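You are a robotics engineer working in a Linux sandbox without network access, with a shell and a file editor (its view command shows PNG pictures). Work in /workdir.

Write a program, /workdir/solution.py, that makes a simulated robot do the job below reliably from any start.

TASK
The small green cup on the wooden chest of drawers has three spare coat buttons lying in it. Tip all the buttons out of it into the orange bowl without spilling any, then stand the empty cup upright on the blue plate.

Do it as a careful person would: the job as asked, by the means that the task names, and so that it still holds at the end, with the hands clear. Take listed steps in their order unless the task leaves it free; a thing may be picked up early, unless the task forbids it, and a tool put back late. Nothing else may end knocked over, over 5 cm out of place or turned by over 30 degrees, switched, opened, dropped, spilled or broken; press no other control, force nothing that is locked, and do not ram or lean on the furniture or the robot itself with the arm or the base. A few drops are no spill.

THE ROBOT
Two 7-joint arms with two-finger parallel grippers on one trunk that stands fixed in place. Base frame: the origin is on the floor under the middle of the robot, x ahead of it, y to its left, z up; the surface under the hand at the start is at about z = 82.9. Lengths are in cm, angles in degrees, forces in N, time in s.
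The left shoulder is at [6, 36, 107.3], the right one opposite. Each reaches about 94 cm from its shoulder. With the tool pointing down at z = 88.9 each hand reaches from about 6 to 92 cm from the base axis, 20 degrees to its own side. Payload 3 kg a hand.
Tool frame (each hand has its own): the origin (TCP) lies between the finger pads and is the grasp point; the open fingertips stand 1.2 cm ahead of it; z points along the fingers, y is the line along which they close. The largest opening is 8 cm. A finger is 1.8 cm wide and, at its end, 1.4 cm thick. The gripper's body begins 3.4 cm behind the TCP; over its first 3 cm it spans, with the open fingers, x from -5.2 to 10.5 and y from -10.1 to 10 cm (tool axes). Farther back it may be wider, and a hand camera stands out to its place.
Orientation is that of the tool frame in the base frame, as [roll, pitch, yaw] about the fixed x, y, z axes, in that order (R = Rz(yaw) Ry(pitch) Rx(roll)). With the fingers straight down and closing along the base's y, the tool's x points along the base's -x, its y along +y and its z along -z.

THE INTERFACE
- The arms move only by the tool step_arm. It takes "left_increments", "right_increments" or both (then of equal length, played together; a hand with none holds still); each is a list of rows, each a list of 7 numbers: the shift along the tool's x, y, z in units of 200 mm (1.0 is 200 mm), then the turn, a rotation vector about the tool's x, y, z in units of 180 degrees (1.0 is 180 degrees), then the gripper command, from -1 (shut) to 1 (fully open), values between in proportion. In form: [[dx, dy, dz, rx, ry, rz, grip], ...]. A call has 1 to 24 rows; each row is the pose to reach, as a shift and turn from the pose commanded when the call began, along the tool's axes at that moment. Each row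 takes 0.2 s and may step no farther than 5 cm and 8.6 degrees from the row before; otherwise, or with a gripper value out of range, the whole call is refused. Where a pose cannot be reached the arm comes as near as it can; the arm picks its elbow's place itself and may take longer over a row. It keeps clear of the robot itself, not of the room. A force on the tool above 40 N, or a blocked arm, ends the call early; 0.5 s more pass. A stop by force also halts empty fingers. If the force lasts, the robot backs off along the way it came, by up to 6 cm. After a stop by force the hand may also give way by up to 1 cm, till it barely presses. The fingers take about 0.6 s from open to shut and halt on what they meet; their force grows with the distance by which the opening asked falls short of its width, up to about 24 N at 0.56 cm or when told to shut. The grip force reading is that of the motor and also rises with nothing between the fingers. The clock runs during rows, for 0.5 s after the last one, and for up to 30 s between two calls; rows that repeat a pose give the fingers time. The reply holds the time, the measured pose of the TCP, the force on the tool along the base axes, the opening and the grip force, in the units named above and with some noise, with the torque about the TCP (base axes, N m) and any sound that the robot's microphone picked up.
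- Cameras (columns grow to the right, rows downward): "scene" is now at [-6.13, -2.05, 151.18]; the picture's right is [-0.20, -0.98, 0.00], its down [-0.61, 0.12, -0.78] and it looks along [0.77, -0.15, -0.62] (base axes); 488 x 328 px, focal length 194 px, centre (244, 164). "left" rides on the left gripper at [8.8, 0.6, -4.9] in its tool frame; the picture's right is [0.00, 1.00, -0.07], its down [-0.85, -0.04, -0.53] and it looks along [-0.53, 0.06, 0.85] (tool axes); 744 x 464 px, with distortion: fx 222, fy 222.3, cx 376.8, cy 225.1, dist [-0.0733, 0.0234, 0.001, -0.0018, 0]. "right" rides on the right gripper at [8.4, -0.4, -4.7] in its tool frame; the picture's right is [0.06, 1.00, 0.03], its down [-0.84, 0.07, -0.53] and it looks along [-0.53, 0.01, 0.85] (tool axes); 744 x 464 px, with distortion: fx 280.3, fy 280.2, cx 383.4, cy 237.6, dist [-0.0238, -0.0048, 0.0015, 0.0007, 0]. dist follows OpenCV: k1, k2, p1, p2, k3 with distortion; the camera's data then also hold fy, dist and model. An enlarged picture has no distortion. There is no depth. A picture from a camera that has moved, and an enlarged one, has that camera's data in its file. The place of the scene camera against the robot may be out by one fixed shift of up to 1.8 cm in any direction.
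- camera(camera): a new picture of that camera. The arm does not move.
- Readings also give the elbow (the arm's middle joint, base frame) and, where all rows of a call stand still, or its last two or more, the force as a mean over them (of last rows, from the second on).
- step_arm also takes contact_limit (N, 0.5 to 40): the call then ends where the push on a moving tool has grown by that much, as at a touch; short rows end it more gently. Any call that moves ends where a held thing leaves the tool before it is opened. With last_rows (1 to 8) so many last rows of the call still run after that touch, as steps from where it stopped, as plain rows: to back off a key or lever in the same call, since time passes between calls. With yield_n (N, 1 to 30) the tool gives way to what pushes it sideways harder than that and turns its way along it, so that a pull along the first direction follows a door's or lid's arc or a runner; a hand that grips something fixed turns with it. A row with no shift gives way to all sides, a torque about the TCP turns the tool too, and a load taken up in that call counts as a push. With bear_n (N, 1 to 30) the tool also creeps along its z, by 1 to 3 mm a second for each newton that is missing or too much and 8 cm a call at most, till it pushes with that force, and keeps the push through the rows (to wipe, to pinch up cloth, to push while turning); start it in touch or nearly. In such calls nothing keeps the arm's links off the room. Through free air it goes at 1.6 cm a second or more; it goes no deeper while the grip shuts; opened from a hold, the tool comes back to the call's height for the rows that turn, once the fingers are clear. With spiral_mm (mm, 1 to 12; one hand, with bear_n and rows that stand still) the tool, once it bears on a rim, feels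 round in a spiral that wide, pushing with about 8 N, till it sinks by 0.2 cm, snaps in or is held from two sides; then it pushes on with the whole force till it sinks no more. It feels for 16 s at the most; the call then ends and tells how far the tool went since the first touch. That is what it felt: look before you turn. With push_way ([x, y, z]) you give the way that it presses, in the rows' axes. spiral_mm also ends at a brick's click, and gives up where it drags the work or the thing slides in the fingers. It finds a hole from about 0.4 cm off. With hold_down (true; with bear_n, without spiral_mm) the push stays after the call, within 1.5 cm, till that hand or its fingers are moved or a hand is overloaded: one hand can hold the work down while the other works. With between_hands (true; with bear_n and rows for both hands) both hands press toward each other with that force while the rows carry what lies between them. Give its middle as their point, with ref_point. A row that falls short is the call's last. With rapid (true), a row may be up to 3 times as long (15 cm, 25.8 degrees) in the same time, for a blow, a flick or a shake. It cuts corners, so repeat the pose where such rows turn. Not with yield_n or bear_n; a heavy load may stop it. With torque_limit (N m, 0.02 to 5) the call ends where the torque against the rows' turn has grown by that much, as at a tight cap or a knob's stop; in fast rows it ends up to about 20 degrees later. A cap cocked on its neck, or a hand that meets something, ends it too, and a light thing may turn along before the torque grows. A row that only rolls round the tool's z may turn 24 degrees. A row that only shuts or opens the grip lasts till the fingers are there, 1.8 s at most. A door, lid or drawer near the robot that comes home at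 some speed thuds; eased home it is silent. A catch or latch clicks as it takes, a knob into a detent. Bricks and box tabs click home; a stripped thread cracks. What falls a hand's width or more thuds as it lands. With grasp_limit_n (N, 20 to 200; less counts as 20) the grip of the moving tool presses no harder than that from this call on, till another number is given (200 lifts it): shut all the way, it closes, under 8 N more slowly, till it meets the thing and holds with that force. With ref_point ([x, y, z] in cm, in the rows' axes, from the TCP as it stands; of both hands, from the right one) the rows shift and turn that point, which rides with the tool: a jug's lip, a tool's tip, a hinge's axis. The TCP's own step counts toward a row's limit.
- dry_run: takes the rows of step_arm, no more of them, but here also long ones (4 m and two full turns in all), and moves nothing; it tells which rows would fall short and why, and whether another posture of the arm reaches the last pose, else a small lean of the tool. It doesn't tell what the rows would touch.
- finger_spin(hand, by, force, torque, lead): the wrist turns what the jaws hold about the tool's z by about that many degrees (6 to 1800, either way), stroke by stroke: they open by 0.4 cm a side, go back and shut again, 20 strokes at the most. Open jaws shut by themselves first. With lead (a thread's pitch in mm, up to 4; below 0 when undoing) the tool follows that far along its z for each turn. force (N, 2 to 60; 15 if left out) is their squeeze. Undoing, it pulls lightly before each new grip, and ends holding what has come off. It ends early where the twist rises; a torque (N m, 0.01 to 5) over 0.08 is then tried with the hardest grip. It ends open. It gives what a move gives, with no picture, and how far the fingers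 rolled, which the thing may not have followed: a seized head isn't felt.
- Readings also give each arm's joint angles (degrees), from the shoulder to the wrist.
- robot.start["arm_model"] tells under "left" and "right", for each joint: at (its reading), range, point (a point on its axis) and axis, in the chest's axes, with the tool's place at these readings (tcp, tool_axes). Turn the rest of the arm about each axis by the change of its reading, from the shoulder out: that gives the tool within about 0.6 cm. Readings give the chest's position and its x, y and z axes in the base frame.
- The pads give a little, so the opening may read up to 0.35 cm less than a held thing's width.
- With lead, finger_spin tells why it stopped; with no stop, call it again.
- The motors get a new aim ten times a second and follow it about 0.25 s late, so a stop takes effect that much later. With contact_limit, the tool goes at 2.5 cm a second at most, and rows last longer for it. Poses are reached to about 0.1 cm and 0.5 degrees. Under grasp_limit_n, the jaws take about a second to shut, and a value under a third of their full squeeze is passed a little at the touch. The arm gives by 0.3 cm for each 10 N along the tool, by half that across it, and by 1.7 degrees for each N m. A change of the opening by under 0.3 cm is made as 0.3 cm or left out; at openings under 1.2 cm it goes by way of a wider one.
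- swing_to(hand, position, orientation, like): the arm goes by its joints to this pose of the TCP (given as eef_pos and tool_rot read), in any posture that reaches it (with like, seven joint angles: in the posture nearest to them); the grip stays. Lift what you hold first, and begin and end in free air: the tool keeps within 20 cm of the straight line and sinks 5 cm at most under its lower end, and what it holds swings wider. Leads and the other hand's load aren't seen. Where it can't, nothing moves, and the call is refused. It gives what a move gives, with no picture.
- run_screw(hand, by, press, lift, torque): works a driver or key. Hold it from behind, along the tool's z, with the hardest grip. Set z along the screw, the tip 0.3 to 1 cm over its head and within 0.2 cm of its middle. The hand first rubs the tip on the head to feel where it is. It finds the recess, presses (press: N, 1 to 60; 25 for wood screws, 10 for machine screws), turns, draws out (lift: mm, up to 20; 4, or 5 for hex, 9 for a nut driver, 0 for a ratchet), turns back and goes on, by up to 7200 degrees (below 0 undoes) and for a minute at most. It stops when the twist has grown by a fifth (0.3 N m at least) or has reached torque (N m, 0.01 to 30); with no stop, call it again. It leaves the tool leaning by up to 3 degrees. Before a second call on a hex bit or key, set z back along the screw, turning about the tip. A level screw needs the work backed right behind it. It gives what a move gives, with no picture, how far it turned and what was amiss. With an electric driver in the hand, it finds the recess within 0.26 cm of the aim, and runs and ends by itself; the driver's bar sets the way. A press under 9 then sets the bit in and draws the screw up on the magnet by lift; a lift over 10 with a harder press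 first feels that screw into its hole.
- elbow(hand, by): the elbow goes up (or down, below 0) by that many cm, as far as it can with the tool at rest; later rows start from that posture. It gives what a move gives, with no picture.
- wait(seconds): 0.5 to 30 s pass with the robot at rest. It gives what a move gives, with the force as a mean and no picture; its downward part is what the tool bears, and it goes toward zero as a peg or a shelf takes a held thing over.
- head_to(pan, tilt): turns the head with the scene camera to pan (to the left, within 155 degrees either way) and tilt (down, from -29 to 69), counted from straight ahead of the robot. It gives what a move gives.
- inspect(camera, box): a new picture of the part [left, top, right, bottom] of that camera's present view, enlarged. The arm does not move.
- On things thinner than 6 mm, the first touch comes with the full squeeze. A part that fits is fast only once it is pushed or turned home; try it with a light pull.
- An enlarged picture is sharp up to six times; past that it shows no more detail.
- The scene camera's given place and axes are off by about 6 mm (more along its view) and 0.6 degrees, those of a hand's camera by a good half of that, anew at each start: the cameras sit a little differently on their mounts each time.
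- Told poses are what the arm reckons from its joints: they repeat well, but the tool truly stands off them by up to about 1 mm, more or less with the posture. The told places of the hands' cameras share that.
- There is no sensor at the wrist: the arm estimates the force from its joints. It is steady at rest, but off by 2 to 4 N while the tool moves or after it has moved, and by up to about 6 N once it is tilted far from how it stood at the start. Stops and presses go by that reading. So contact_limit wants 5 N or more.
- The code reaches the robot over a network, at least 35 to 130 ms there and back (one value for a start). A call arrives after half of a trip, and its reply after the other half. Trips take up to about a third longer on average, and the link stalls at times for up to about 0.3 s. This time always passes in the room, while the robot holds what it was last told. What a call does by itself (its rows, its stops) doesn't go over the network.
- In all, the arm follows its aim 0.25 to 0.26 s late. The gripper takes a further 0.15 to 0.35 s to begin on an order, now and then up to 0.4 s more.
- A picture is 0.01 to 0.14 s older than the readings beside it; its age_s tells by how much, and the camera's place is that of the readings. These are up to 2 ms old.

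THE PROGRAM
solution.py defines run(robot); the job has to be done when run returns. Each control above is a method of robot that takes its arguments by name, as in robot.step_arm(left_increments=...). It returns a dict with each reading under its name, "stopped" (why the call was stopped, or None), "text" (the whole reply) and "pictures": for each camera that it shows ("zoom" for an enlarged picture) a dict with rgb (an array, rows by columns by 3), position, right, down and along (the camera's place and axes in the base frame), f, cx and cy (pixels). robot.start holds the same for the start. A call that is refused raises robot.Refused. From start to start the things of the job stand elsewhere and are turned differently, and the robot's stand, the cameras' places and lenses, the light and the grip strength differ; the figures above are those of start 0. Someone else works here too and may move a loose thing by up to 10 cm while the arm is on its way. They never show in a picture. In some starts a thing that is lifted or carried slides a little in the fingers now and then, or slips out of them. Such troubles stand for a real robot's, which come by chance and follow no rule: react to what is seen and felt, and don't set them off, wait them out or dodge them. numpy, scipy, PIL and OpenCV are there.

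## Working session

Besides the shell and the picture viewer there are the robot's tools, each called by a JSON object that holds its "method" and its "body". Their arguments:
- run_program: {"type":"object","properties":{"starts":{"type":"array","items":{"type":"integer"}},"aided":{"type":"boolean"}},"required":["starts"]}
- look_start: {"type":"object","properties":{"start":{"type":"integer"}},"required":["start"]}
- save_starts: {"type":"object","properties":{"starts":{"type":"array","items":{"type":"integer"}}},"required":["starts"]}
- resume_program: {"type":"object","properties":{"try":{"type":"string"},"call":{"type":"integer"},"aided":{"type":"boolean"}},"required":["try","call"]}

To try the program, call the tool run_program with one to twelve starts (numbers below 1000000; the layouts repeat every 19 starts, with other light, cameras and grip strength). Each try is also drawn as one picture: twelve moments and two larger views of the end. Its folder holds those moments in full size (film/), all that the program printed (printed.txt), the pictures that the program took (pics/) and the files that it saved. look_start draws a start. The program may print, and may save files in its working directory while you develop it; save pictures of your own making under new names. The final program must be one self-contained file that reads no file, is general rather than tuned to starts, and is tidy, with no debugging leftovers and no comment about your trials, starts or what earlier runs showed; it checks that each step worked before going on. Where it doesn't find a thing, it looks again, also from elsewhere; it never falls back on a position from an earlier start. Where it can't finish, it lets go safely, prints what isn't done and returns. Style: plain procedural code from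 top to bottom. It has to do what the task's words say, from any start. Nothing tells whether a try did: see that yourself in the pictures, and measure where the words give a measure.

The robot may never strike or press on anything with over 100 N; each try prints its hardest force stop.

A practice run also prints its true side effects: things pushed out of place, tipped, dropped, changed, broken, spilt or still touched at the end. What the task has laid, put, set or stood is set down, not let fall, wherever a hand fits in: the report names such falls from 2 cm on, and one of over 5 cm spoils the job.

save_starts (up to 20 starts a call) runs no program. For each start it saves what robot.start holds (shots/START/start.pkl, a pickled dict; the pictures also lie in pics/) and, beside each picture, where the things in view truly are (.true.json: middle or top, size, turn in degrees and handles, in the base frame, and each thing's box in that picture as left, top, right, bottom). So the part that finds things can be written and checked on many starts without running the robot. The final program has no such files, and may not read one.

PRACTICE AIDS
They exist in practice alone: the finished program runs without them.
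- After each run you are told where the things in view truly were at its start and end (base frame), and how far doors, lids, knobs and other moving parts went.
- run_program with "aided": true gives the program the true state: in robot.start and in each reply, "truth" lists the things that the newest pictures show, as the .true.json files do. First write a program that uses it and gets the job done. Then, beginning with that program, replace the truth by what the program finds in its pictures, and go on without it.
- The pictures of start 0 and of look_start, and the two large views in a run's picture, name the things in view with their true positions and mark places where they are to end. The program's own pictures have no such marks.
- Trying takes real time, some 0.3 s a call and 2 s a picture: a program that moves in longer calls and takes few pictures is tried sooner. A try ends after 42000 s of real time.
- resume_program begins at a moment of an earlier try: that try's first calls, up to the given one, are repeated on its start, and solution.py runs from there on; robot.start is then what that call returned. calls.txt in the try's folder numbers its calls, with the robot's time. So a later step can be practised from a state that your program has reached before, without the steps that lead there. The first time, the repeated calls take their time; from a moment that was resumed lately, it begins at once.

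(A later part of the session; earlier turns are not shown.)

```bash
def distance_to_things(job, points, columns):
    """Distance to the mapped things, the wall, the dishes and more columns (foot, radius, from, to)."""
    room = job["room"]
    local = np.moveaxis((points - room["origin"]) @ room["axes"], -1, 0)
    distance = ndimage.map_coordinates(room["distance"], local, order=1, mode="nearest")
    distance = np.minimum(distance, 78.5 - local[0])
    columns = columns + [(job["bowl"], 7.1, -9, 6.1), (job["plate"], 9.6, -9, 2.2)]
    if room["lamp"] is not None:
        columns += [(room["lamp"], 7, 0, 40), (room["lamp"], 16.5, 38, 70)]
    for foot, radius, low, high in columns:
        aside = np.hypot(points[..., 0] - foot[0], points[..., 1] - foot[1]) - radius
        beyond = abs(local[2] - (low + high) / 2) - (high - low) / 2
        outside = np.hypot(np.maximum(aside, 0), np.maximum(beyond, 0))
        distance = np.minimum(distance, outside + np.minimum(np.maximum(aside, beyond), 0))
    return distance


def shortfall(value, least, ample):
    """0 where a margin is ample, rising to 4 at the least that will do, and 100 or more below that."""
    lack = np.maximum(ample - value, 0) / (ample - least)
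    return np.where(lack > 1, 100 * lack, 4 * lack ** 2)


def strain(job, hand, poses, hold=None, standing_cup=False):
    """How awkward tool poses are for the arm and how near to things; 100 or more where they won't do."""
    arm = job[hand]
    stance = posture(arm, poses)
    joints = stance["joints"]
    play = np.minimum(joints - arm["range"][:, 0], arm["range"][:, 1] - joints).min(axis=-1)
    cost = shortfall(stance["slack"], 1.0, 2.5) + shortfall(play, 6, 22) + shortfall(joints[..., 5], 16, 36)
    able = cost < 100
    balls = arm["balls"]
    if hold is not None:
        cup = cup_balls(job["scale"])
        balls = np.r_[balls, np.c_[(cup[:, :3] - hold[0]) @ hold[1], cup[:, 3]]]
    back, aside, thick = np.array([(0, 0, 6.8), (0, 8, 6.8), (8, 8.5, 6), (16, 5, 6.5), (25, 0, 8)]).T
    wrist, fore, bulge = (stance[k][able][:, None] for k in ("wrist", "fore", "bulge"))
    middles = np.concatenate([poses[0][able][:, None] + balls[:, :3] @ poses[1][able].transpose(0, 2, 1),
                              wrist - back[:, None] * fore + aside[:, None] * bulge], axis=1)
    radii = np.r_[balls[:, 3], thick]
    columns = [(rest_place(job, OTHER[hand]) - [8, 0, 0], 17, 32, 75)]
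    if standing_cup:
        rim = job["cup"][2] - job["top"] + 6.5
        columns += [(job["cup"], 3.2, -9, rim), (job["cup"] + 5.3 * heading(job["handle"]), 1.7, -9, rim)]
    gaps = np.minimum(distance_to_things(job, middles, columns) - radii,
                      2.5 * (middles[..., 2] - job["top"] - radii))
    cost[able] += shortfall(gaps.min(axis=1), 0.6, 2.5)
    return np.where(able, cost, 1000 + cost)


def rest_place(job, hand):
    return np.array([46.0, -40.0 * INWARD[hand], job["top"] + 40])


def joint_travel(job, hand, poses, origin):
    return abs(posture(job[hand], poses)["joints"] - posture(job[hand], origin)["joints"]).sum(axis=-1)


def find_route(job, hand, start, goal, hold=None):
    """(cost, paths) up, across and down. A held cup stays low and, where it can, upright."""
    arm, best = job[hand], (np.inf, None)
    hump = np.sin(np.linspace(0, np.pi, 40))[:, None]
    for level in job["top"] + np.array([0, 11, 14, 17, 21, 26, 33, 40]):
        a, b = (raised(end, max(level - end[0][2], 0)) for end in (start, goal))
        crossings = [(0.0, pose_at(arm, np.linspace(posture(arm, a)["joints"], posture(arm, b)["joints"], 40)))]
        for long_way, bend in zip(*combinations((0, 1), (0, -8, 8, -16))):
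            places, rotations = line(a, b, 40, long_way)
            places = places + bend * hump * job["room"]["axes"][:, 0]
            crossings.append((1.5 * long_way + 0.04 * abs(bend), (places, rotations)))
        rise, fall = line(start, a), line(b, goal)
        paths = [[rise, crossing, fall] for _, crossing in crossings]
        poses = tuple(np.array([np.concatenate([leg[k] for leg in path]) for path in paths]) for k in (0, 1))
        costs = strain(job, hand, poses, hold, standing_cup=hold is None)
        leaving = np.minimum.accumulate(np.diff(costs, axis=1, prepend=np.inf) <= 1e-6, axis=1)
        leaving[:, -1] = False
        costs = np.where(leaving, 0, costs).max(axis=1) + [extra for extra, _ in crossings]
        costs += (0.01 if hold is None else 0.1) * (poses[0][..., 2].max(axis=1) - max(start[0][2], goal[0][2]))
        if hold is not None:
            tilts = tilt_of(poses, hold)
            costs += shortfall(np.maximum(tilts[:, 0], tilts[:, -1]) - tilts.max(axis=1), -25, 0)
        if costs.min() < best[0]:
            best = (costs.min(), paths[costs.argmin()])
    return best


def choose(job, hand, start, goals, costs, hold=None):
    """Of the cheapest goals, the best one with its route: (cost, index, paths)."""
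    best = (np.inf, None, None)
    costs = costs + 0.004 * joint_travel(job, hand, goals, start)
    for index in np.argsort(costs)[:8]:
        if costs[index] > min(best[0] - 0.7, 100):
            break
        cost, paths = find_route(job, hand, start, part(goals, index), hold)
        if cost + costs[index] < min(best[0], 100):
            best = (cost + costs[index], index, paths)
    return best


def tilt_of(poses, hold):
    return np.degrees(np.arccos(np.clip(poses[1][..., 2, :] @ hold[1][2], -1, 1)))


def pour_options(job, hand, hold, final_tilt):
    """(costs, paths) that turn the cup from upright to final_tilt with its lip low over the bowl."""
    radius, height = job["scale"] * np.array(ROUGH_SIZE["cup"])
    mouth, axis = (height * UP - hold[0]) @ hold[1], hold[1][2]
    lean = np.degrees(np.arctan2(-axis[0], -axis[2]))
    homeward = unit((job[hand]["shoulder"] - job["bowl"]) * FLAT)

    def over_bowl(rotations, lead, rise, pull):
        up = rotations @ axis
        share = np.clip(np.degrees(np.arccos(np.clip(up[..., 2:], -1, 1))) / 80, 0, 1)
        lip = rotations @ mouth + share * radius * unit(up[..., 2:] * up - UP)
        place = job["bowl"] - lip * FLAT - share * lead[..., None] * unit(up * FLAT)
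        return place + (ROUGH_SIZE["bowl"][1] + rise[..., None]) * UP + (1 - share ** 2) * pull[..., None] * homeward

    # The buttons fly on a little, so the lip is best held that lead short of the bowl's middle.
    yaw, roll, lead, rise = combinations(np.arange(0, 360, 7.5), (-12, 0, 12), (2.0, 1.2, 0.4, -0.4, -1.2),
                                         (6.5, 7.2, 8, 9, 10.5))
    ends = leaning(yaw, lean - final_tilt) @ turned(roll)
    extra = 0.8 * (2.0 - lead) ** 2 + 1.5 * (rise - 6.5) + 0.03 * abs(roll)
    costs = extra + strain(job, hand, (over_bowl(ends, lead, rise, 0 * lead), ends), hold)
    each_yaw = np.argsort(costs.reshape(48, -1), axis=1)[:, :6] + np.arange(48)[:, None] * (len(costs) // 48)
    likely = sorted(each_yaw.ravel(), key=costs.__getitem__)[:48]
    end, first_yaw, pull = combinations(likely, YAWS, (0.0, 7.0))
    firsts = leaning(first_yaw, lean)
    turns = Rotation.from_matrix(ends[end] @ firsts.transpose(0, 2, 1)).as_rotvec()
    extra = extra[end] + 0.05 * pull + 0.5 * norm(turns, axis=1)
    chosen = np.arange(len(end))
    for count, keep in ((4, 160), (25, 40)):
        steps = turns[chosen, None] * np.linspace(0, 1, count)[:, None]
        rotations = Rotation.from_rotvec(steps.reshape(-1, 3)).as_matrix().reshape(-1, count, 3, 3)
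        rotations = rotations @ firsts[chosen, None]
        paths = over_bowl(rotations, lead[end[chosen], None], rise[end[chosen], None], pull[chosen, None]), rotations
        costs = extra[chosen] + strain(job, hand, paths, hold).max(axis=1)
        order = np.argsort(costs)[:keep]
        chosen = chosen[order]
    return costs[order], part(paths, order)


def plate_stands(job):
    """Poses of the cup in the plate's well, and their costs."""
    shifts = np.r_[[np.zeros(3)], circle(1.0, 6)]
    index, yaw = combinations(np.arange(len(shifts)), YAWS)
    return (job["plate"] + shifts[index] + PLATE_FLOOR * UP, turned(yaw)), 1.5 * norm(shifts[index], axis=1)


def free_stands(job, taker=None, leans=LEANS, next_pose=None):
    """Poses of the cup on free spots of the top, and what it costs the taker to go on from each."""
    spots = job["room"]["spots"]
    spots = spots[distance_to_things(job, spots, []) > 6]
    index, yaw = combinations(np.arange(len(spots)), YAWS)
    stands = spots[index], turned(yaw)
    crowding = shortfall(distance_to_things(job, stands[0] + 6 * heading(yaw) + 2 * UP, []), 2, 4)
    if taker is None:
        return stands, crowding
    options = []
    for lean in leans:
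        grasps = compose(stands, hold_for(job, 0.0, np.array(lean)))
        costs = strain(job, taker, grasps) + 0.006 * joint_travel(job, taker, grasps, next_pose)
        handle = handle_cost(job, taker, hold_for(job, YAWS, np.full(len(YAWS), lean)))
        options += [np.roll(costs.reshape(len(spots), -1), -k, axis=1).ravel() + handle[k]
                    for k in range(len(YAWS))]
    return stands, crowding + np.min(options, axis=0)


def choose_stand(job, hand, hold, start, stands, costs):
    """Where to set the held cup down: (cost, the cup's pose there, paths to just above it)."""
    usable = np.argsort(costs)[:1500]
    stands, costs = part(stands, usable), costs[usable]
    goals = compose(stands, hold)
    costs = costs + strain(job, hand, goals) + 0.02 * norm(goals[0] - start[0], axis=1)
    cost, index, paths = choose(job, hand, start, raised(goals, 4), costs, hold)
    return cost, None if index is None else part(stands, index), paths


def handover_stands(job):
    """Free spots, with the cost of doing the rest of the job from each with the better hand."""
    stands, costs = free_stands(job)
    options = [costs + 1000]
    for hand in INWARD:
        for lean in (0, 35, 45) if job["poured"] else (POUR_LEAN,):
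            hold = hold_for(job, 0.0, np.array(lean))
            cost, pose = plate_cost(job, hand, hold)
            if not job["poured"]:
                pours, paths = pour_options(job, hand, hold, job["tilt"])
                cost, pose = pours[0] + min(cost, 2 * EXTRA_PICK), part(paths, (0, 0))
            if cost < 100:
                options.append(cost + free_stands(job, hand, (lean,), pose)[1])
    return stands, np.min(options, axis=0) + EXTRA_PICK


def plate_cost(job, hand, hold):
    """The least strain with which this hold stands the cup on the plate, and the tool's pose then."""
    stands, costs = plate_stands(job)
    poses = compose(stands, hold)
    costs = costs + strain(job, hand, poses)
    return costs.min(), part(poses, costs.argmin())


def plan_pick(job):
    """How to take the cup: (hand, hold, whether that grasp serves for the next step of the job)."""
    cup = job["cup"], turned(job["handle"])
    yaw, lean = combinations(np.arange(0, 360, 7.5), LEANS)
    holds = hold_for(job, yaw, lean)
    grasps = compose(cup, holds)
    handover = handover_stands(job)
    plans = []
    for hand in INWARD:
        costs = handle_cost(job, hand, holds) + 1.5 * np.maximum(
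            strain(job, hand, grasps), strain(job, hand, raised(grasps, HOVER)))
        order = [i for i in np.argsort(costs) if costs[i] < 100]
        for i in [i for slant in LEANS for i in [i for i in order if lean[i] == slant][:4:3]]:
            hold, start = part(holds, i), raised(part(grasps, i), 3)
            if job["poured"]:
                cost = choose_stand(job, hand, hold, start, *plate_stands(job))[0]
                plans.append((costs[i] + cost, hand, i, True))
            elif lean[i] == POUR_LEAN:
                pours, paths = pour_options(job, hand, hold, job["tilt"])
                cost = choose(job, hand, start, part(paths, np.s_[:, 0]), pours, hold)[0]
                cost += min(plate_cost(job, hand, hold)[0], 2 * EXTRA_PICK)
                plans.append((costs[i] + cost, hand, i, True))
            if costs[i] + handover[1].min() < min(plans, default=[100])[0]:
                plans.append((costs[i] + choose_stand(job, hand, hold, start, *handover)[0], hand, i, False))
    cost, hand, i, direct = min(plans, default=(np.inf, None, None, None))
    if cost >= 100:
        raise RuntimeError("no clear way to take the cup and go on with it")
    DBG("plan", hand, "yaw", yaw[i], "lean", lean[i], "direct", direct, "cost", cost)
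    return hand, part(holds, i), direct


E
cat > dev/dbg.py <<'E'
import time as _t
np.set_printoptions(precision=2,suppress=True,linewidth=200)
def DBG(*a): print(*[round(float(x),2) if isinstance(x,(float,np.floating)) else x for x in a])
E
cat > dev/plan_test.py <<'E'
import sys,time
from data import *
exec(''.join(open('/workdir/src/'+f).read() for f in ['1_head.py','2_see.py','3_plan.py'])+open('/workdir/dev/dbg.py').read())
def mk(o):
    job={h:read_arm(o['start'],h) for h in INWARD}; job.update(o['true']); job.update(top=o['z0'],handle=np.array(o['T']['cup']['yaw']),scale=1.0,views=[],footprints=[],poured=False,tilt=142)
    for p in [o['start']['pictures'][h] for h in INWARD]+[pic(o['muesli bowl']),pic(o['cup'])]: remember_view(job,developed(p))
    map_room(job); return job
def sim(job):
    for leg in range(4):
        t=time.time(); hand,hold,direct=plan_pick(job); g=compose((job['cup'],turned(job['handle'])),hold); pose=raised(g,3)
        J=lambda p:posture(job[hand],p)['joints'][[1,3,4,5,6]].round().astype(int)
        S1=lambda p,h=None:strain(job,hand,(p[0][None],p[1][None]),h)[0]
        DBG('     t',time.time()-t,'grasp strain',S1(g),J(g))
        if direct and not job['poured']:
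            t=time.time(); c,paths=pour_options(job,hand,hold,job['tilt']); cost,i,route=choose(job,hand,pose,part(paths,np.s_[:,0]),c,hold); P=part(paths,i)
            cup=compose(part(P,-1),inverse(hold)); up=cup[1][:,2]; lip=cup[0]+6.5*up+3.1*unit(up[2]*up-UP)-job['bowl']
            DBG('     pour',cost,c[i],'strain',strain(job,hand,P,hold).max(),'lead',-lip@unit(up*FLAT),'lipz',lip[2],J(part(P,0)),J(part(P,-1)),'carry z',route[1][0][:,2].max()-job['top'],'t',time.time()-t)
            job['poured']=True; pose=part(P,0)
        cost=np.inf
        if job['poured']: cost,st,route=choose_stand(job,hand,hold,pose,*plate_stands(job))
        if cost<100: DBG('     plate',cost,J(compose(st,hold))); return leg+1
        cost,st,route=choose_stand(job,hand,hold,pose,*handover_stands(job)); DBG('     stage',cost,st[0][:2],J(compose(st,hold)),'carry z',route[1][0][:,2].max()-job['top'])
        job['cup']=st[0]; job['handle']=yaw_of(st[1][:,0])
if __name__=='__main__':
    D=load()
    for n in map(int,sys.argv[1:]):
        print('==',n)
        try: sim(mk(D[n]))
        except RuntimeError as e: print('FAIL',e)
E
cd dev; export OMP_NUM_THREADS=1 OPENBLAS_NUM_THREADS=1; (python3 plan_test.py 0 1 2 3 4 5 6 7 8 9 > /tmp/a.txt 2>&1 & python3 plan_test.py 10 11 12 13 14 15 16 17 18 > /tmp/b.txt 2>&1; wait); cat /tmp/a.txt /tmp/b.txt
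```

```text
== 0
plan right yaw 172.5 lean 45 direct True cost 10.03
     t 5.82 grasp strain 0.0 [  55   68   56   51 -101]
     pour 4.6 4.34 strain 0.74 lead 2.0 lipz 11.07 [ 56  58  49  43 -76] [  60   66 -123   62  -44] carry z 14.1 t 0.33
     plate 4.98 [  36   97   41   75 -137]
== 1
plan right yaw 22.5 lean 45 direct True cost 10.85
     t 7.73 grasp strain 2.48 [ 45  86 -68  33 100]
     pour 5.47 4.44 strain 0.76 lead 2.0 lipz 11.07 [ 22 111 -69  35 104] [ 62  63 -80 116 -55] carry z 14.1 t 0.5
     plate 2.79 [ 49  78 -62  38  96]
== 2
plan right yaw 322.5 lean 45 direct True cost 8.24
     t 2.09 grasp strain 0.81 [  46   83   44   74 -130]
     pour 4.78 4.58 strain 0.74 lead 2.0 lipz 11.07 [  33   91   40   82 -131] [ 54  79 -87 103 -48] carry z 14.1 t 0.34
     plate 2.98 [  29  110   44   70 -140]
== 3
plan left yaw 210.0 lean 20 direct False cost 13.84
     t 1.21 grasp strain 0.0 [ 54  70  22  44 -62]
     stage 13.84 [74.98 13.4 ] [  49   75   21   64 -117] carry z 8.77
plan right yaw 315.0 lean 45 direct True cost 11.02
     t 2.5 grasp strain 2.51 [ 62  59 -56  45  92]
     pour 4.42 4.27 strain 0.74 lead 2.0 lipz 11.07 [ 49  70 -54  50  93] [ 66  58 102  85  55] carry z 14.1 t 0.37
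     plate 3.74 [ 53  73 -59  46 101]
== 4
plan left yaw 142.5 lean -20 direct False cost 12.96
     t 2.13 grasp strain 0.08 [  53   70  -22   47 -114]
     stage 12.84 [ 68.8  -13.06] [  55   66  -23   52 -103] carry z 14.0
plan right yaw 15.0 lean 45 direct True cost 8.15
     t 4.4 grasp strain 0.49 [  31  110   74   40 -121]
     pour 4.51 4.27 strain 0.74 lead 2.0 lipz 11.07 [  32   96   60   47 -105] [  46   92 -103   87  -41] carry z 14.1 t 0.38
     plate 3.78 [  38   98   68   41 -113]
== 5
plan left yaw 225.0 lean -20 direct False cost 12.25
     t 2.61 grasp strain 0.06 [ 30 111 -33  35 -89]
     stage 12.16 [69.53  7.4 ] [ 45  80 -19  66 -52] carry z 8.77
plan right yaw 45.0 lean 45 direct True cost 9.7
     t 3.3 grasp strain 0.33 [  47   85   64   44 -108]
     pour 6.17 5.76 strain 0.52 lead 2.0 lipz 12.07 [   8  130   68   44 -118] [ 37 106  78 107  36] carry z 15.1 t 0.44
     plate 4.37 [ 57  68  59  37 -91]
== 6
plan left yaw 202.5 lean -20 direct False cost 12.24
     t 6.87 grasp strain 0.0 [ 56  63 -23  56 -98]
     stage 12.24 [74.82  5.67] [ 56  60 -20  72 -62] carry z 8.77
plan right yaw 30.0 lean 45 direct True cost 8.58
     t 5.2 grasp strain 0.87 [  53   72   58   49 -102]
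     pour 4.79 4.23 strain 0.74 lead 2.0 lipz 11.07 [  14  120   55   60 -123] [ 34 111 -83 103 -35] carry z 14.1 t 0.43
     plate 3.48 [  51   74   58   47 -101]
== 7
plan left yaw 180.0 lean 0 direct False cost 12.95
     t 4.47 grasp strain 0.0 [42 86  0 52 84]
     stage 12.95 [67.89 25.77] [ 28 110   0  42 -51] carry z 8.8
plan right yaw 315.0 lean 45 direct True cost 8.54
     t 3.72 grasp strain 0.93 [ 63  60  53  27 -73]
     pour 4.82 4.23 strain 0.74 lead 2.0 lipz 11.07 [  43   75   46   76 -115] [ 60  67 -88 104 -54] carry z 14.1 t 0.4
     plate 3.18 [  46   83   59   50 -109]
== 8
plan left yaw 172.5 lean 0 direct False cost 14.03
     t 2.12 grasp strain 0.0 [54 66  0 60 11]
     stage 14.03 [69.49 -9.29] [ 58  59   0  63 -32] carry z 14.0
plan right yaw 322.5 lean 45 direct True cost 11.04
     t 3.23 grasp strain 2.48 [  36  103   69   44 -120]
     pour 5.24 4.43 strain 0.74 lead 2.0 lipz 11.07 [ 29 103  71  29 -98] [ 60  69  89 102  52] carry z 14.1 t 0.39
     plate 3.25 [  53   74   59   47 -102]
== 9
plan left yaw 52.5 lean 20 direct False cost 12.17
     t 0.75 grasp strain 0.18 [ 60  59 -12  44  32]
     stage 11.88 [81.14  1.26] [ 57  63 -16  44  44] carry z 8.77
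plan left yaw 202.5 lean -20 direct False cost 11.31
     t 4.12 grasp strain 0.0 [  55   68   -1   37 -177]
     stage 11.31 [81.14  1.26] [  55   68   -1   37 -177] carry z 8.77
plan left yaw 202.5 lean -20 direct False cost 11.31
     t 4.15 grasp strain 0.0 [  55   68   -1   37 -177]
     stage 11.31 [81.14  1.26] [  55   68   -1   37 -177] carry z 8.77
plan left yaw 202.5 lean -20 direct False cost 11.31
     t 4.17 grasp strain 0.0 [  55   68   -1   37 -177]
     stage 11.31 [81.14  1.26] [  55   68   -1   37 -177] carry z 8.77
== 10
plan right yaw 202.5 lean 45 direct True cost 10.02
     t 2.54 grasp strain 0.11 [ 63  58  53  33 -77]
     pour 4.87 4.23 strain 0.74 lead 2.0 lipz 11.07 [  25  104   56   58 -116] [ 59  67 -77 118 -52] carry z 14.1 t 0.4
     plate 3.6 [  38   96   65   45 -113]
== 11
FAIL no clear way to take the cup and go on with it
== 12
plan right yaw 330.0 lean 45 direct True cost 13.44
     t 5.9 grasp strain 0.97 [  51   79   64   38 -100]
     pour 9.21 8.15 strain 3.38 lead 1.2 lipz 11.04 [ 40  86  60  27 -83] [  62   63 -121   64  -33] carry z 14.1 t 0.93
     plate 3.91 [  17  131   88   35 -132]
== 13
plan left yaw 337.5 lean 45 direct True cost 11.55
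     t 2.79 grasp strain 0.74 [  40   95   68   41 -112]
     pour 4.45 4.25 strain 0.74 lead 2.0 lipz 11.07 [  33   94   58   52 -108] [ 50  85 -96  94 -45] carry z 14.1 t 0.41
     stage 5.68 [ 66.83 -21.52] [ 60  62  56  47 -95] carry z 14.1
plan right yaw 202.5 lean -50 direct True cost 0.82
     t 3.97 grasp strain 0.0 [ 29 114 -72  51 -49]
     plate 0.82 [ 50  79 -70  42 -73]
== 14
plan right yaw 30.0 lean 45 direct True cost 7.32
     t 3.39 grasp strain 0.03 [  59   62   53   61 -107]
     pour 4.63 4.34 strain 0.74 lead 2.0 lipz 11.07 [ 56  60  49  39 -75] [  62   63 -120   64  -45] carry z 14.1 t 0.34
     plate 3.81 [  47   80   38   82 -135]
== 15
plan left yaw 217.5 lean 0 direct False cost 12.98
     t 1.68 grasp strain 0.0 [  51   71    0   58 -109]
     stage 12.98 [71.1  19.02] [ 35  98   0  46 -98] carry z 8.8
plan right yaw 322.5 lean 45 direct True cost 7.46
     t 4.68 grasp strain 0.08 [ 61  60 -56  42  90]
     pour 4.41 4.27 strain 0.74 lead 2.0 lipz 11.07 [ 54  60 -51  58  93] [ 63  62 106  80  52] carry z 14.1 t 0.37
     plate 3.89 [ 60  61 -56  43  91]
== 16
plan left yaw 127.5 lean -35 direct False cost 15.06
     t 3.26 grasp strain 0.68 [ 58  63 -42  55 -85]
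     stage 13.96 [77.7  -7.88] [ 63  56 -40  49 -98] carry z 14.0
plan right yaw 0.0 lean 45 direct True cost 10.26
     t 4.91 grasp strain 2.25 [  46   85   65   42 -107]
     pour 4.69 4.34 strain 0.74 lead 2.0 lipz 11.07 [ 54  63  51  41 -79] [  58   69 -123   64  -42] carry z 14.1 t 0.34
     plate 3.25 [ 53  73  60  44 -99]
== 17
plan left yaw 135.0 lean -35 direct False cost 13.68
     t 1.99 grasp strain 0.0 [ 57  60 -24  90 -39]
     stage 13.68 [86.68 23.21] [  53   75  -45   32 -105] carry z 9.11
plan left yaw 315.0 lean 45 direct True cost 11.14
     t 1.31 grasp strain 2.53 [ 52  77 -66  31  94]
     pour 5.32 4.43 strain 0.74 lead 2.0 lipz 11.07 [ 28 104 -71  29  99] [ 59  70 -88 103 -51] carry z 14.1 t 0.38
     plate 3.03 [ 60  62 -56  47  94]
== 18
plan left yaw 165.0 lean 0 direct False cost 11.11
     t 4.02 grasp strain 0.0 [ 42  85   0  53 -77]
     stage 11.11 [73.94 14.6 ] [  42   87    0   52 -163] carry z 8.8
plan right yaw 337.5 lean 45 direct True cost 7.6
     t 2.29 grasp strain 0.0 [ 58  65 -58  38  89]
     pour 4.56 4.34 strain 0.74 lead 2.0 lipz 11.07 [ 57  56 -48  43  75] [ 61  64 122  62  45] carry z 14.1 t 0.32
     plate 11.1 [  35  102   77   31 -111]
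```

```bash
cd /workdir && ls -R src dev | head -60 && cat src/1_head.py
```

```text
dev:
data.py
dbg.py
head.py
kin.py
lib.py
map.py
mont.py
plan_test.py
see.py
t1.py
t2.py
t3.py
v1.py

src:
1_head.py
2_see.py
3_plan.py
"""Tip the buttons out of the green cup into the orange bowl, then stand the cup on the blue plate.

The hand cameras find the things and map what else stands on the chest. The cup is held by its
body. Where one grasp cannot serve for all of the job, the cup is stood on a free spot and taken
again. Lengths are in cm and angles in degrees. A pose is a pair (place, rotation matrix), a path
is such a pair of arrays, and a hold is the pose of the tool in the cup's frame, which has its
origin in the foot, z toward the mouth and x toward the handle.
"""
import cv2
import numpy as np
from numpy.linalg import norm
from scipy import ndimage
from scipy.optimize import least_squares
from scipy.spatial import ConvexHull
from scipy.spatial.transform import Rotation, Slerp

UP = np.array([0.0, 0.0, 1.0])
FLAT = np.array([1.0, 1.0, 0.0])
INWARD = {"left": -1, "right": 1}
OTHER = {"left": "right", "right": "left"}
OPEN, SHUT = 1.0, -1.0
YAWS = np.arange(0.0, 360.0, 15.0)

ROUGH_TOP = 83.0    # first guess at the height of the chest's top, which is then measured
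ROUGH_SIZE = {"cup": (3.1, 6.5), "bowl": (6.6, 6.1), "plate": (9.5, 2.2)}    # radius, height
PLATE_FLOOR = 0.8
BUTTON_RADIUS = 1.2
BUTTONS = 3

LEANS = (0, 20, -20, 35, -35, 45, -50)    # of the tool; above 0 its camera is on the lower side
POUR_LEAN = 45
HOVER = 5.5         # the open fingers wait this far above a grasp
EXTRA_PICK = 3.0    # cost of taking the cup once more, in the units of strain()


# ---------------------------------------------------------------- geometry

def unit(v):
    return v / np.maximum(norm(v, axis=-1, keepdims=True), 1e-9)


def dot(a, b):
    return np.sum(a * b, axis=-1)


def spin(axis, angle, v):
    """Turn v about an axis that is square to it."""
    t = np.radians(angle)[..., None]
    return np.cos(t) * v + np.sin(t) * np.cross(axis, v)


def heading(yaw):
    return spin(UP, yaw, np.array([1.0, 0.0, 0.0]))


def yaw_of(v):
    return np.degrees(np.arctan2(v[..., 1], v[..., 0]))


def angle_about(axis, a, b):
    return np.degrees(np.arctan2(dot(np.cross(a, b), axis), dot(a, b)))


def turned(yaw, pitch=0.0):
    angles = np.stack(np.broadcast_arrays(pitch, yaw), axis=-1)
    matrices = Rotation.from_euler("yz", angles.reshape(-1, 2), degrees=True).as_matrix()
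    return matrices.reshape(angles.shape[:-1] + (3, 3))


def leaning(yaw, lean):
    """The tool pointing down, then swung by lean toward the heading yaw."""
    return turned(yaw, 180.0 - lean)


def combinations(*values):
    return [a.ravel() for a in np.meshgrid(*values, indexing="ij")]


def compose(outer, inner):
    return outer[0] + (outer[1] @ inner[0][..., None])[..., 0], outer[1] @ inner[1]


def inverse(pose):
    return -pose[1].T @ pose[0], pose[1].T


def raised(pose, by):
    return pose[0] + by * UP, pose[1]


def part(path, index):
    return path[0][index], path[1][index]


def line(a, b, count=12, long_way=False):
    """The straight path from pose a to pose b, turning about one fixed axis."""
    t = np.linspace(0, 1, count)[:, None]
    turn = Rotation.from_matrix(b[1] @ a[1].T).as_rotvec()
    if long_way:
        turn = turn - 2 * np.pi * unit(turn)
    return a[0] + t * (b[0] - a[0]), Rotation.from_rotvec(t * turn).as_matrix() @ a[1]


def circle(radius, count=60):
    return radius * heading(np.linspace(0, 360, count, endpoint=False))


# ---------------------------------------------------------------- the arms

def tool_pose(readings, hand):
    rotation = Rotation.from_euler("xyz", readings[hand + "_tool_rot"], degrees=True)
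    return np.array(readings[hand + "_eef_pos"]), rotation.as_matrix()


def read_arm(start, hand):
    """Link lengths, joint ranges, the camera's mount and balls (x, y, z, radius) round the hand."""
    model, camera = start["arm_model"][hand], start["pictures"][hand]
    points, axes = np.array(model["point"]), np.array(model["axis"])
    upper, crank, fore = norm(points[[1, 2, 4]] - points[3], axis=1)
    lens = compose(inverse(tool_pose(start, hand)), (camera["position"], camera_axes(camera)))
    balls = [(x, y, -4.6, 1.2) for x in (-0.9, 0.9) for y in np.linspace(-9, 9, 13)]
    balls += [(0, y, z, r) for y in np.linspace(-7.4, 7.4, 7) for z, r in ((-7, 2.7), (-9.5, 3.1))]
    balls += [(-4.6, y, z, 0.8) for y in (-1.7, 0, 1.7) for z in (-5, -6.6, -8.2)]
    balls += [(0, s * y, z, 1.1) for s in (-1, 1) for y, z in ((4.7, 0.3), (5.3, -1.3), (6, -2.8))]
    balls += [(0, -6.5, -12.5, 3), (0, 6.5, -12.5, 3), (5, 0, -8.7, 1.3)]
    balls += [(0, 0, z, 4.8) for z in (-13.5, -19, -24.3)]
    balls += [(*(lens[0] - 1.9 * lens[1][:, 2]), 2.2)]
    return {"inward": INWARD[hand], "shoulder": points[0] + start["chest position"],
            "upper": upper, "upper_skew": np.degrees(np.arcsin(crank / upper)),
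            "fore": fore, "fore_skew": np.degrees(np.arcsin(crank / fore)),
            "offset": norm(np.cross(points[6] - points[5], axes[6])),
            "length": abs(dot(model["tcp"] - points[5], axes[6])),
            "range": np.array(model["range"]), "lens": lens, "balls": np.array(balls)}


def posture(arm, pose):
    """Joint angles and wrist geometry that give these tool poses with the elbow up."""
    z, a, b = pose[1][..., 2], arm["upper"], arm["fore"]
    behind = pose[0] - arm["length"] * z - arm["shoulder"]
    wrist = aim = behind - 0.5 * arm["offset"] * unit(behind)
    for _ in range(12):
        wrist = wrist + 0.6 * (aim - wrist)
        span, out = norm(wrist, axis=-1), unit(wrist * FLAT)
        d, rise = np.clip(span, 15, a + b - 0.3), np.arcsin(wrist[..., 2] / span)
        pitch = rise - np.arccos((b * b + d * d - a * a) / (2 * b * d)) - np.radians(arm["fore_skew"])
        fore = np.cos(pitch)[..., None] * out + np.sin(pitch)[..., None] * UP
        onward = behind - wrist + b * fore
        aside = unit(onward - dot(onward, z)[..., None] * z)
        aim = behind - arm["offset"] * aside
    hinge, side = np.cross(aside, z), arm["inward"]
    lift = np.degrees(rise + np.arccos((a * a + d * d - b * b) / (2 * a * d))) + arm["upper_skew"]
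    lowest = arm["range"][6].mean() - 180
    roll = (side * angle_about(z, hinge, pose[1][..., 1]) - lowest) % 360 + lowest
    joints = np.stack([side * yaw_of(out), 90 - lift, 0 * lift, lift - np.degrees(pitch),
                       side * angle_about(fore, np.cross(UP, out), hinge),
                       angle_about(hinge, fore, z), roll], axis=-1)
    slack = np.where(norm(aim - wrist, axis=-1) < 0.3, a + b - span, 0.0)
    return {"joints": joints, "slack": slack, "wrist": wrist + arm["shoulder"],
            "fore": fore, "bulge": side * hinge}


def pose_at(arm, joints):
    """The inverse of posture()."""
    q, side = joints.T, arm["inward"]
    across = heading(side * q[0] + 90)
    fore = spin(across, q[1] + q[3], UP)
    wrist = (arm["shoulder"] + arm["upper"] * spin(across, q[1] + arm["upper_skew"], UP)
             + arm["fore"] * spin(across, q[1] + q[3] - arm["fore_skew"], UP))
    hinge = spin(fore, side * q[4], across)
    z = spin(hinge, q[5], fore)
    y = spin(z, side * q[6], hinge)
    place = wrist + arm["offset"] * np.cross(z, hinge) + arm["length"] * z
    return place, np.stack([np.cross(y, z), y, z], axis=-1)
```

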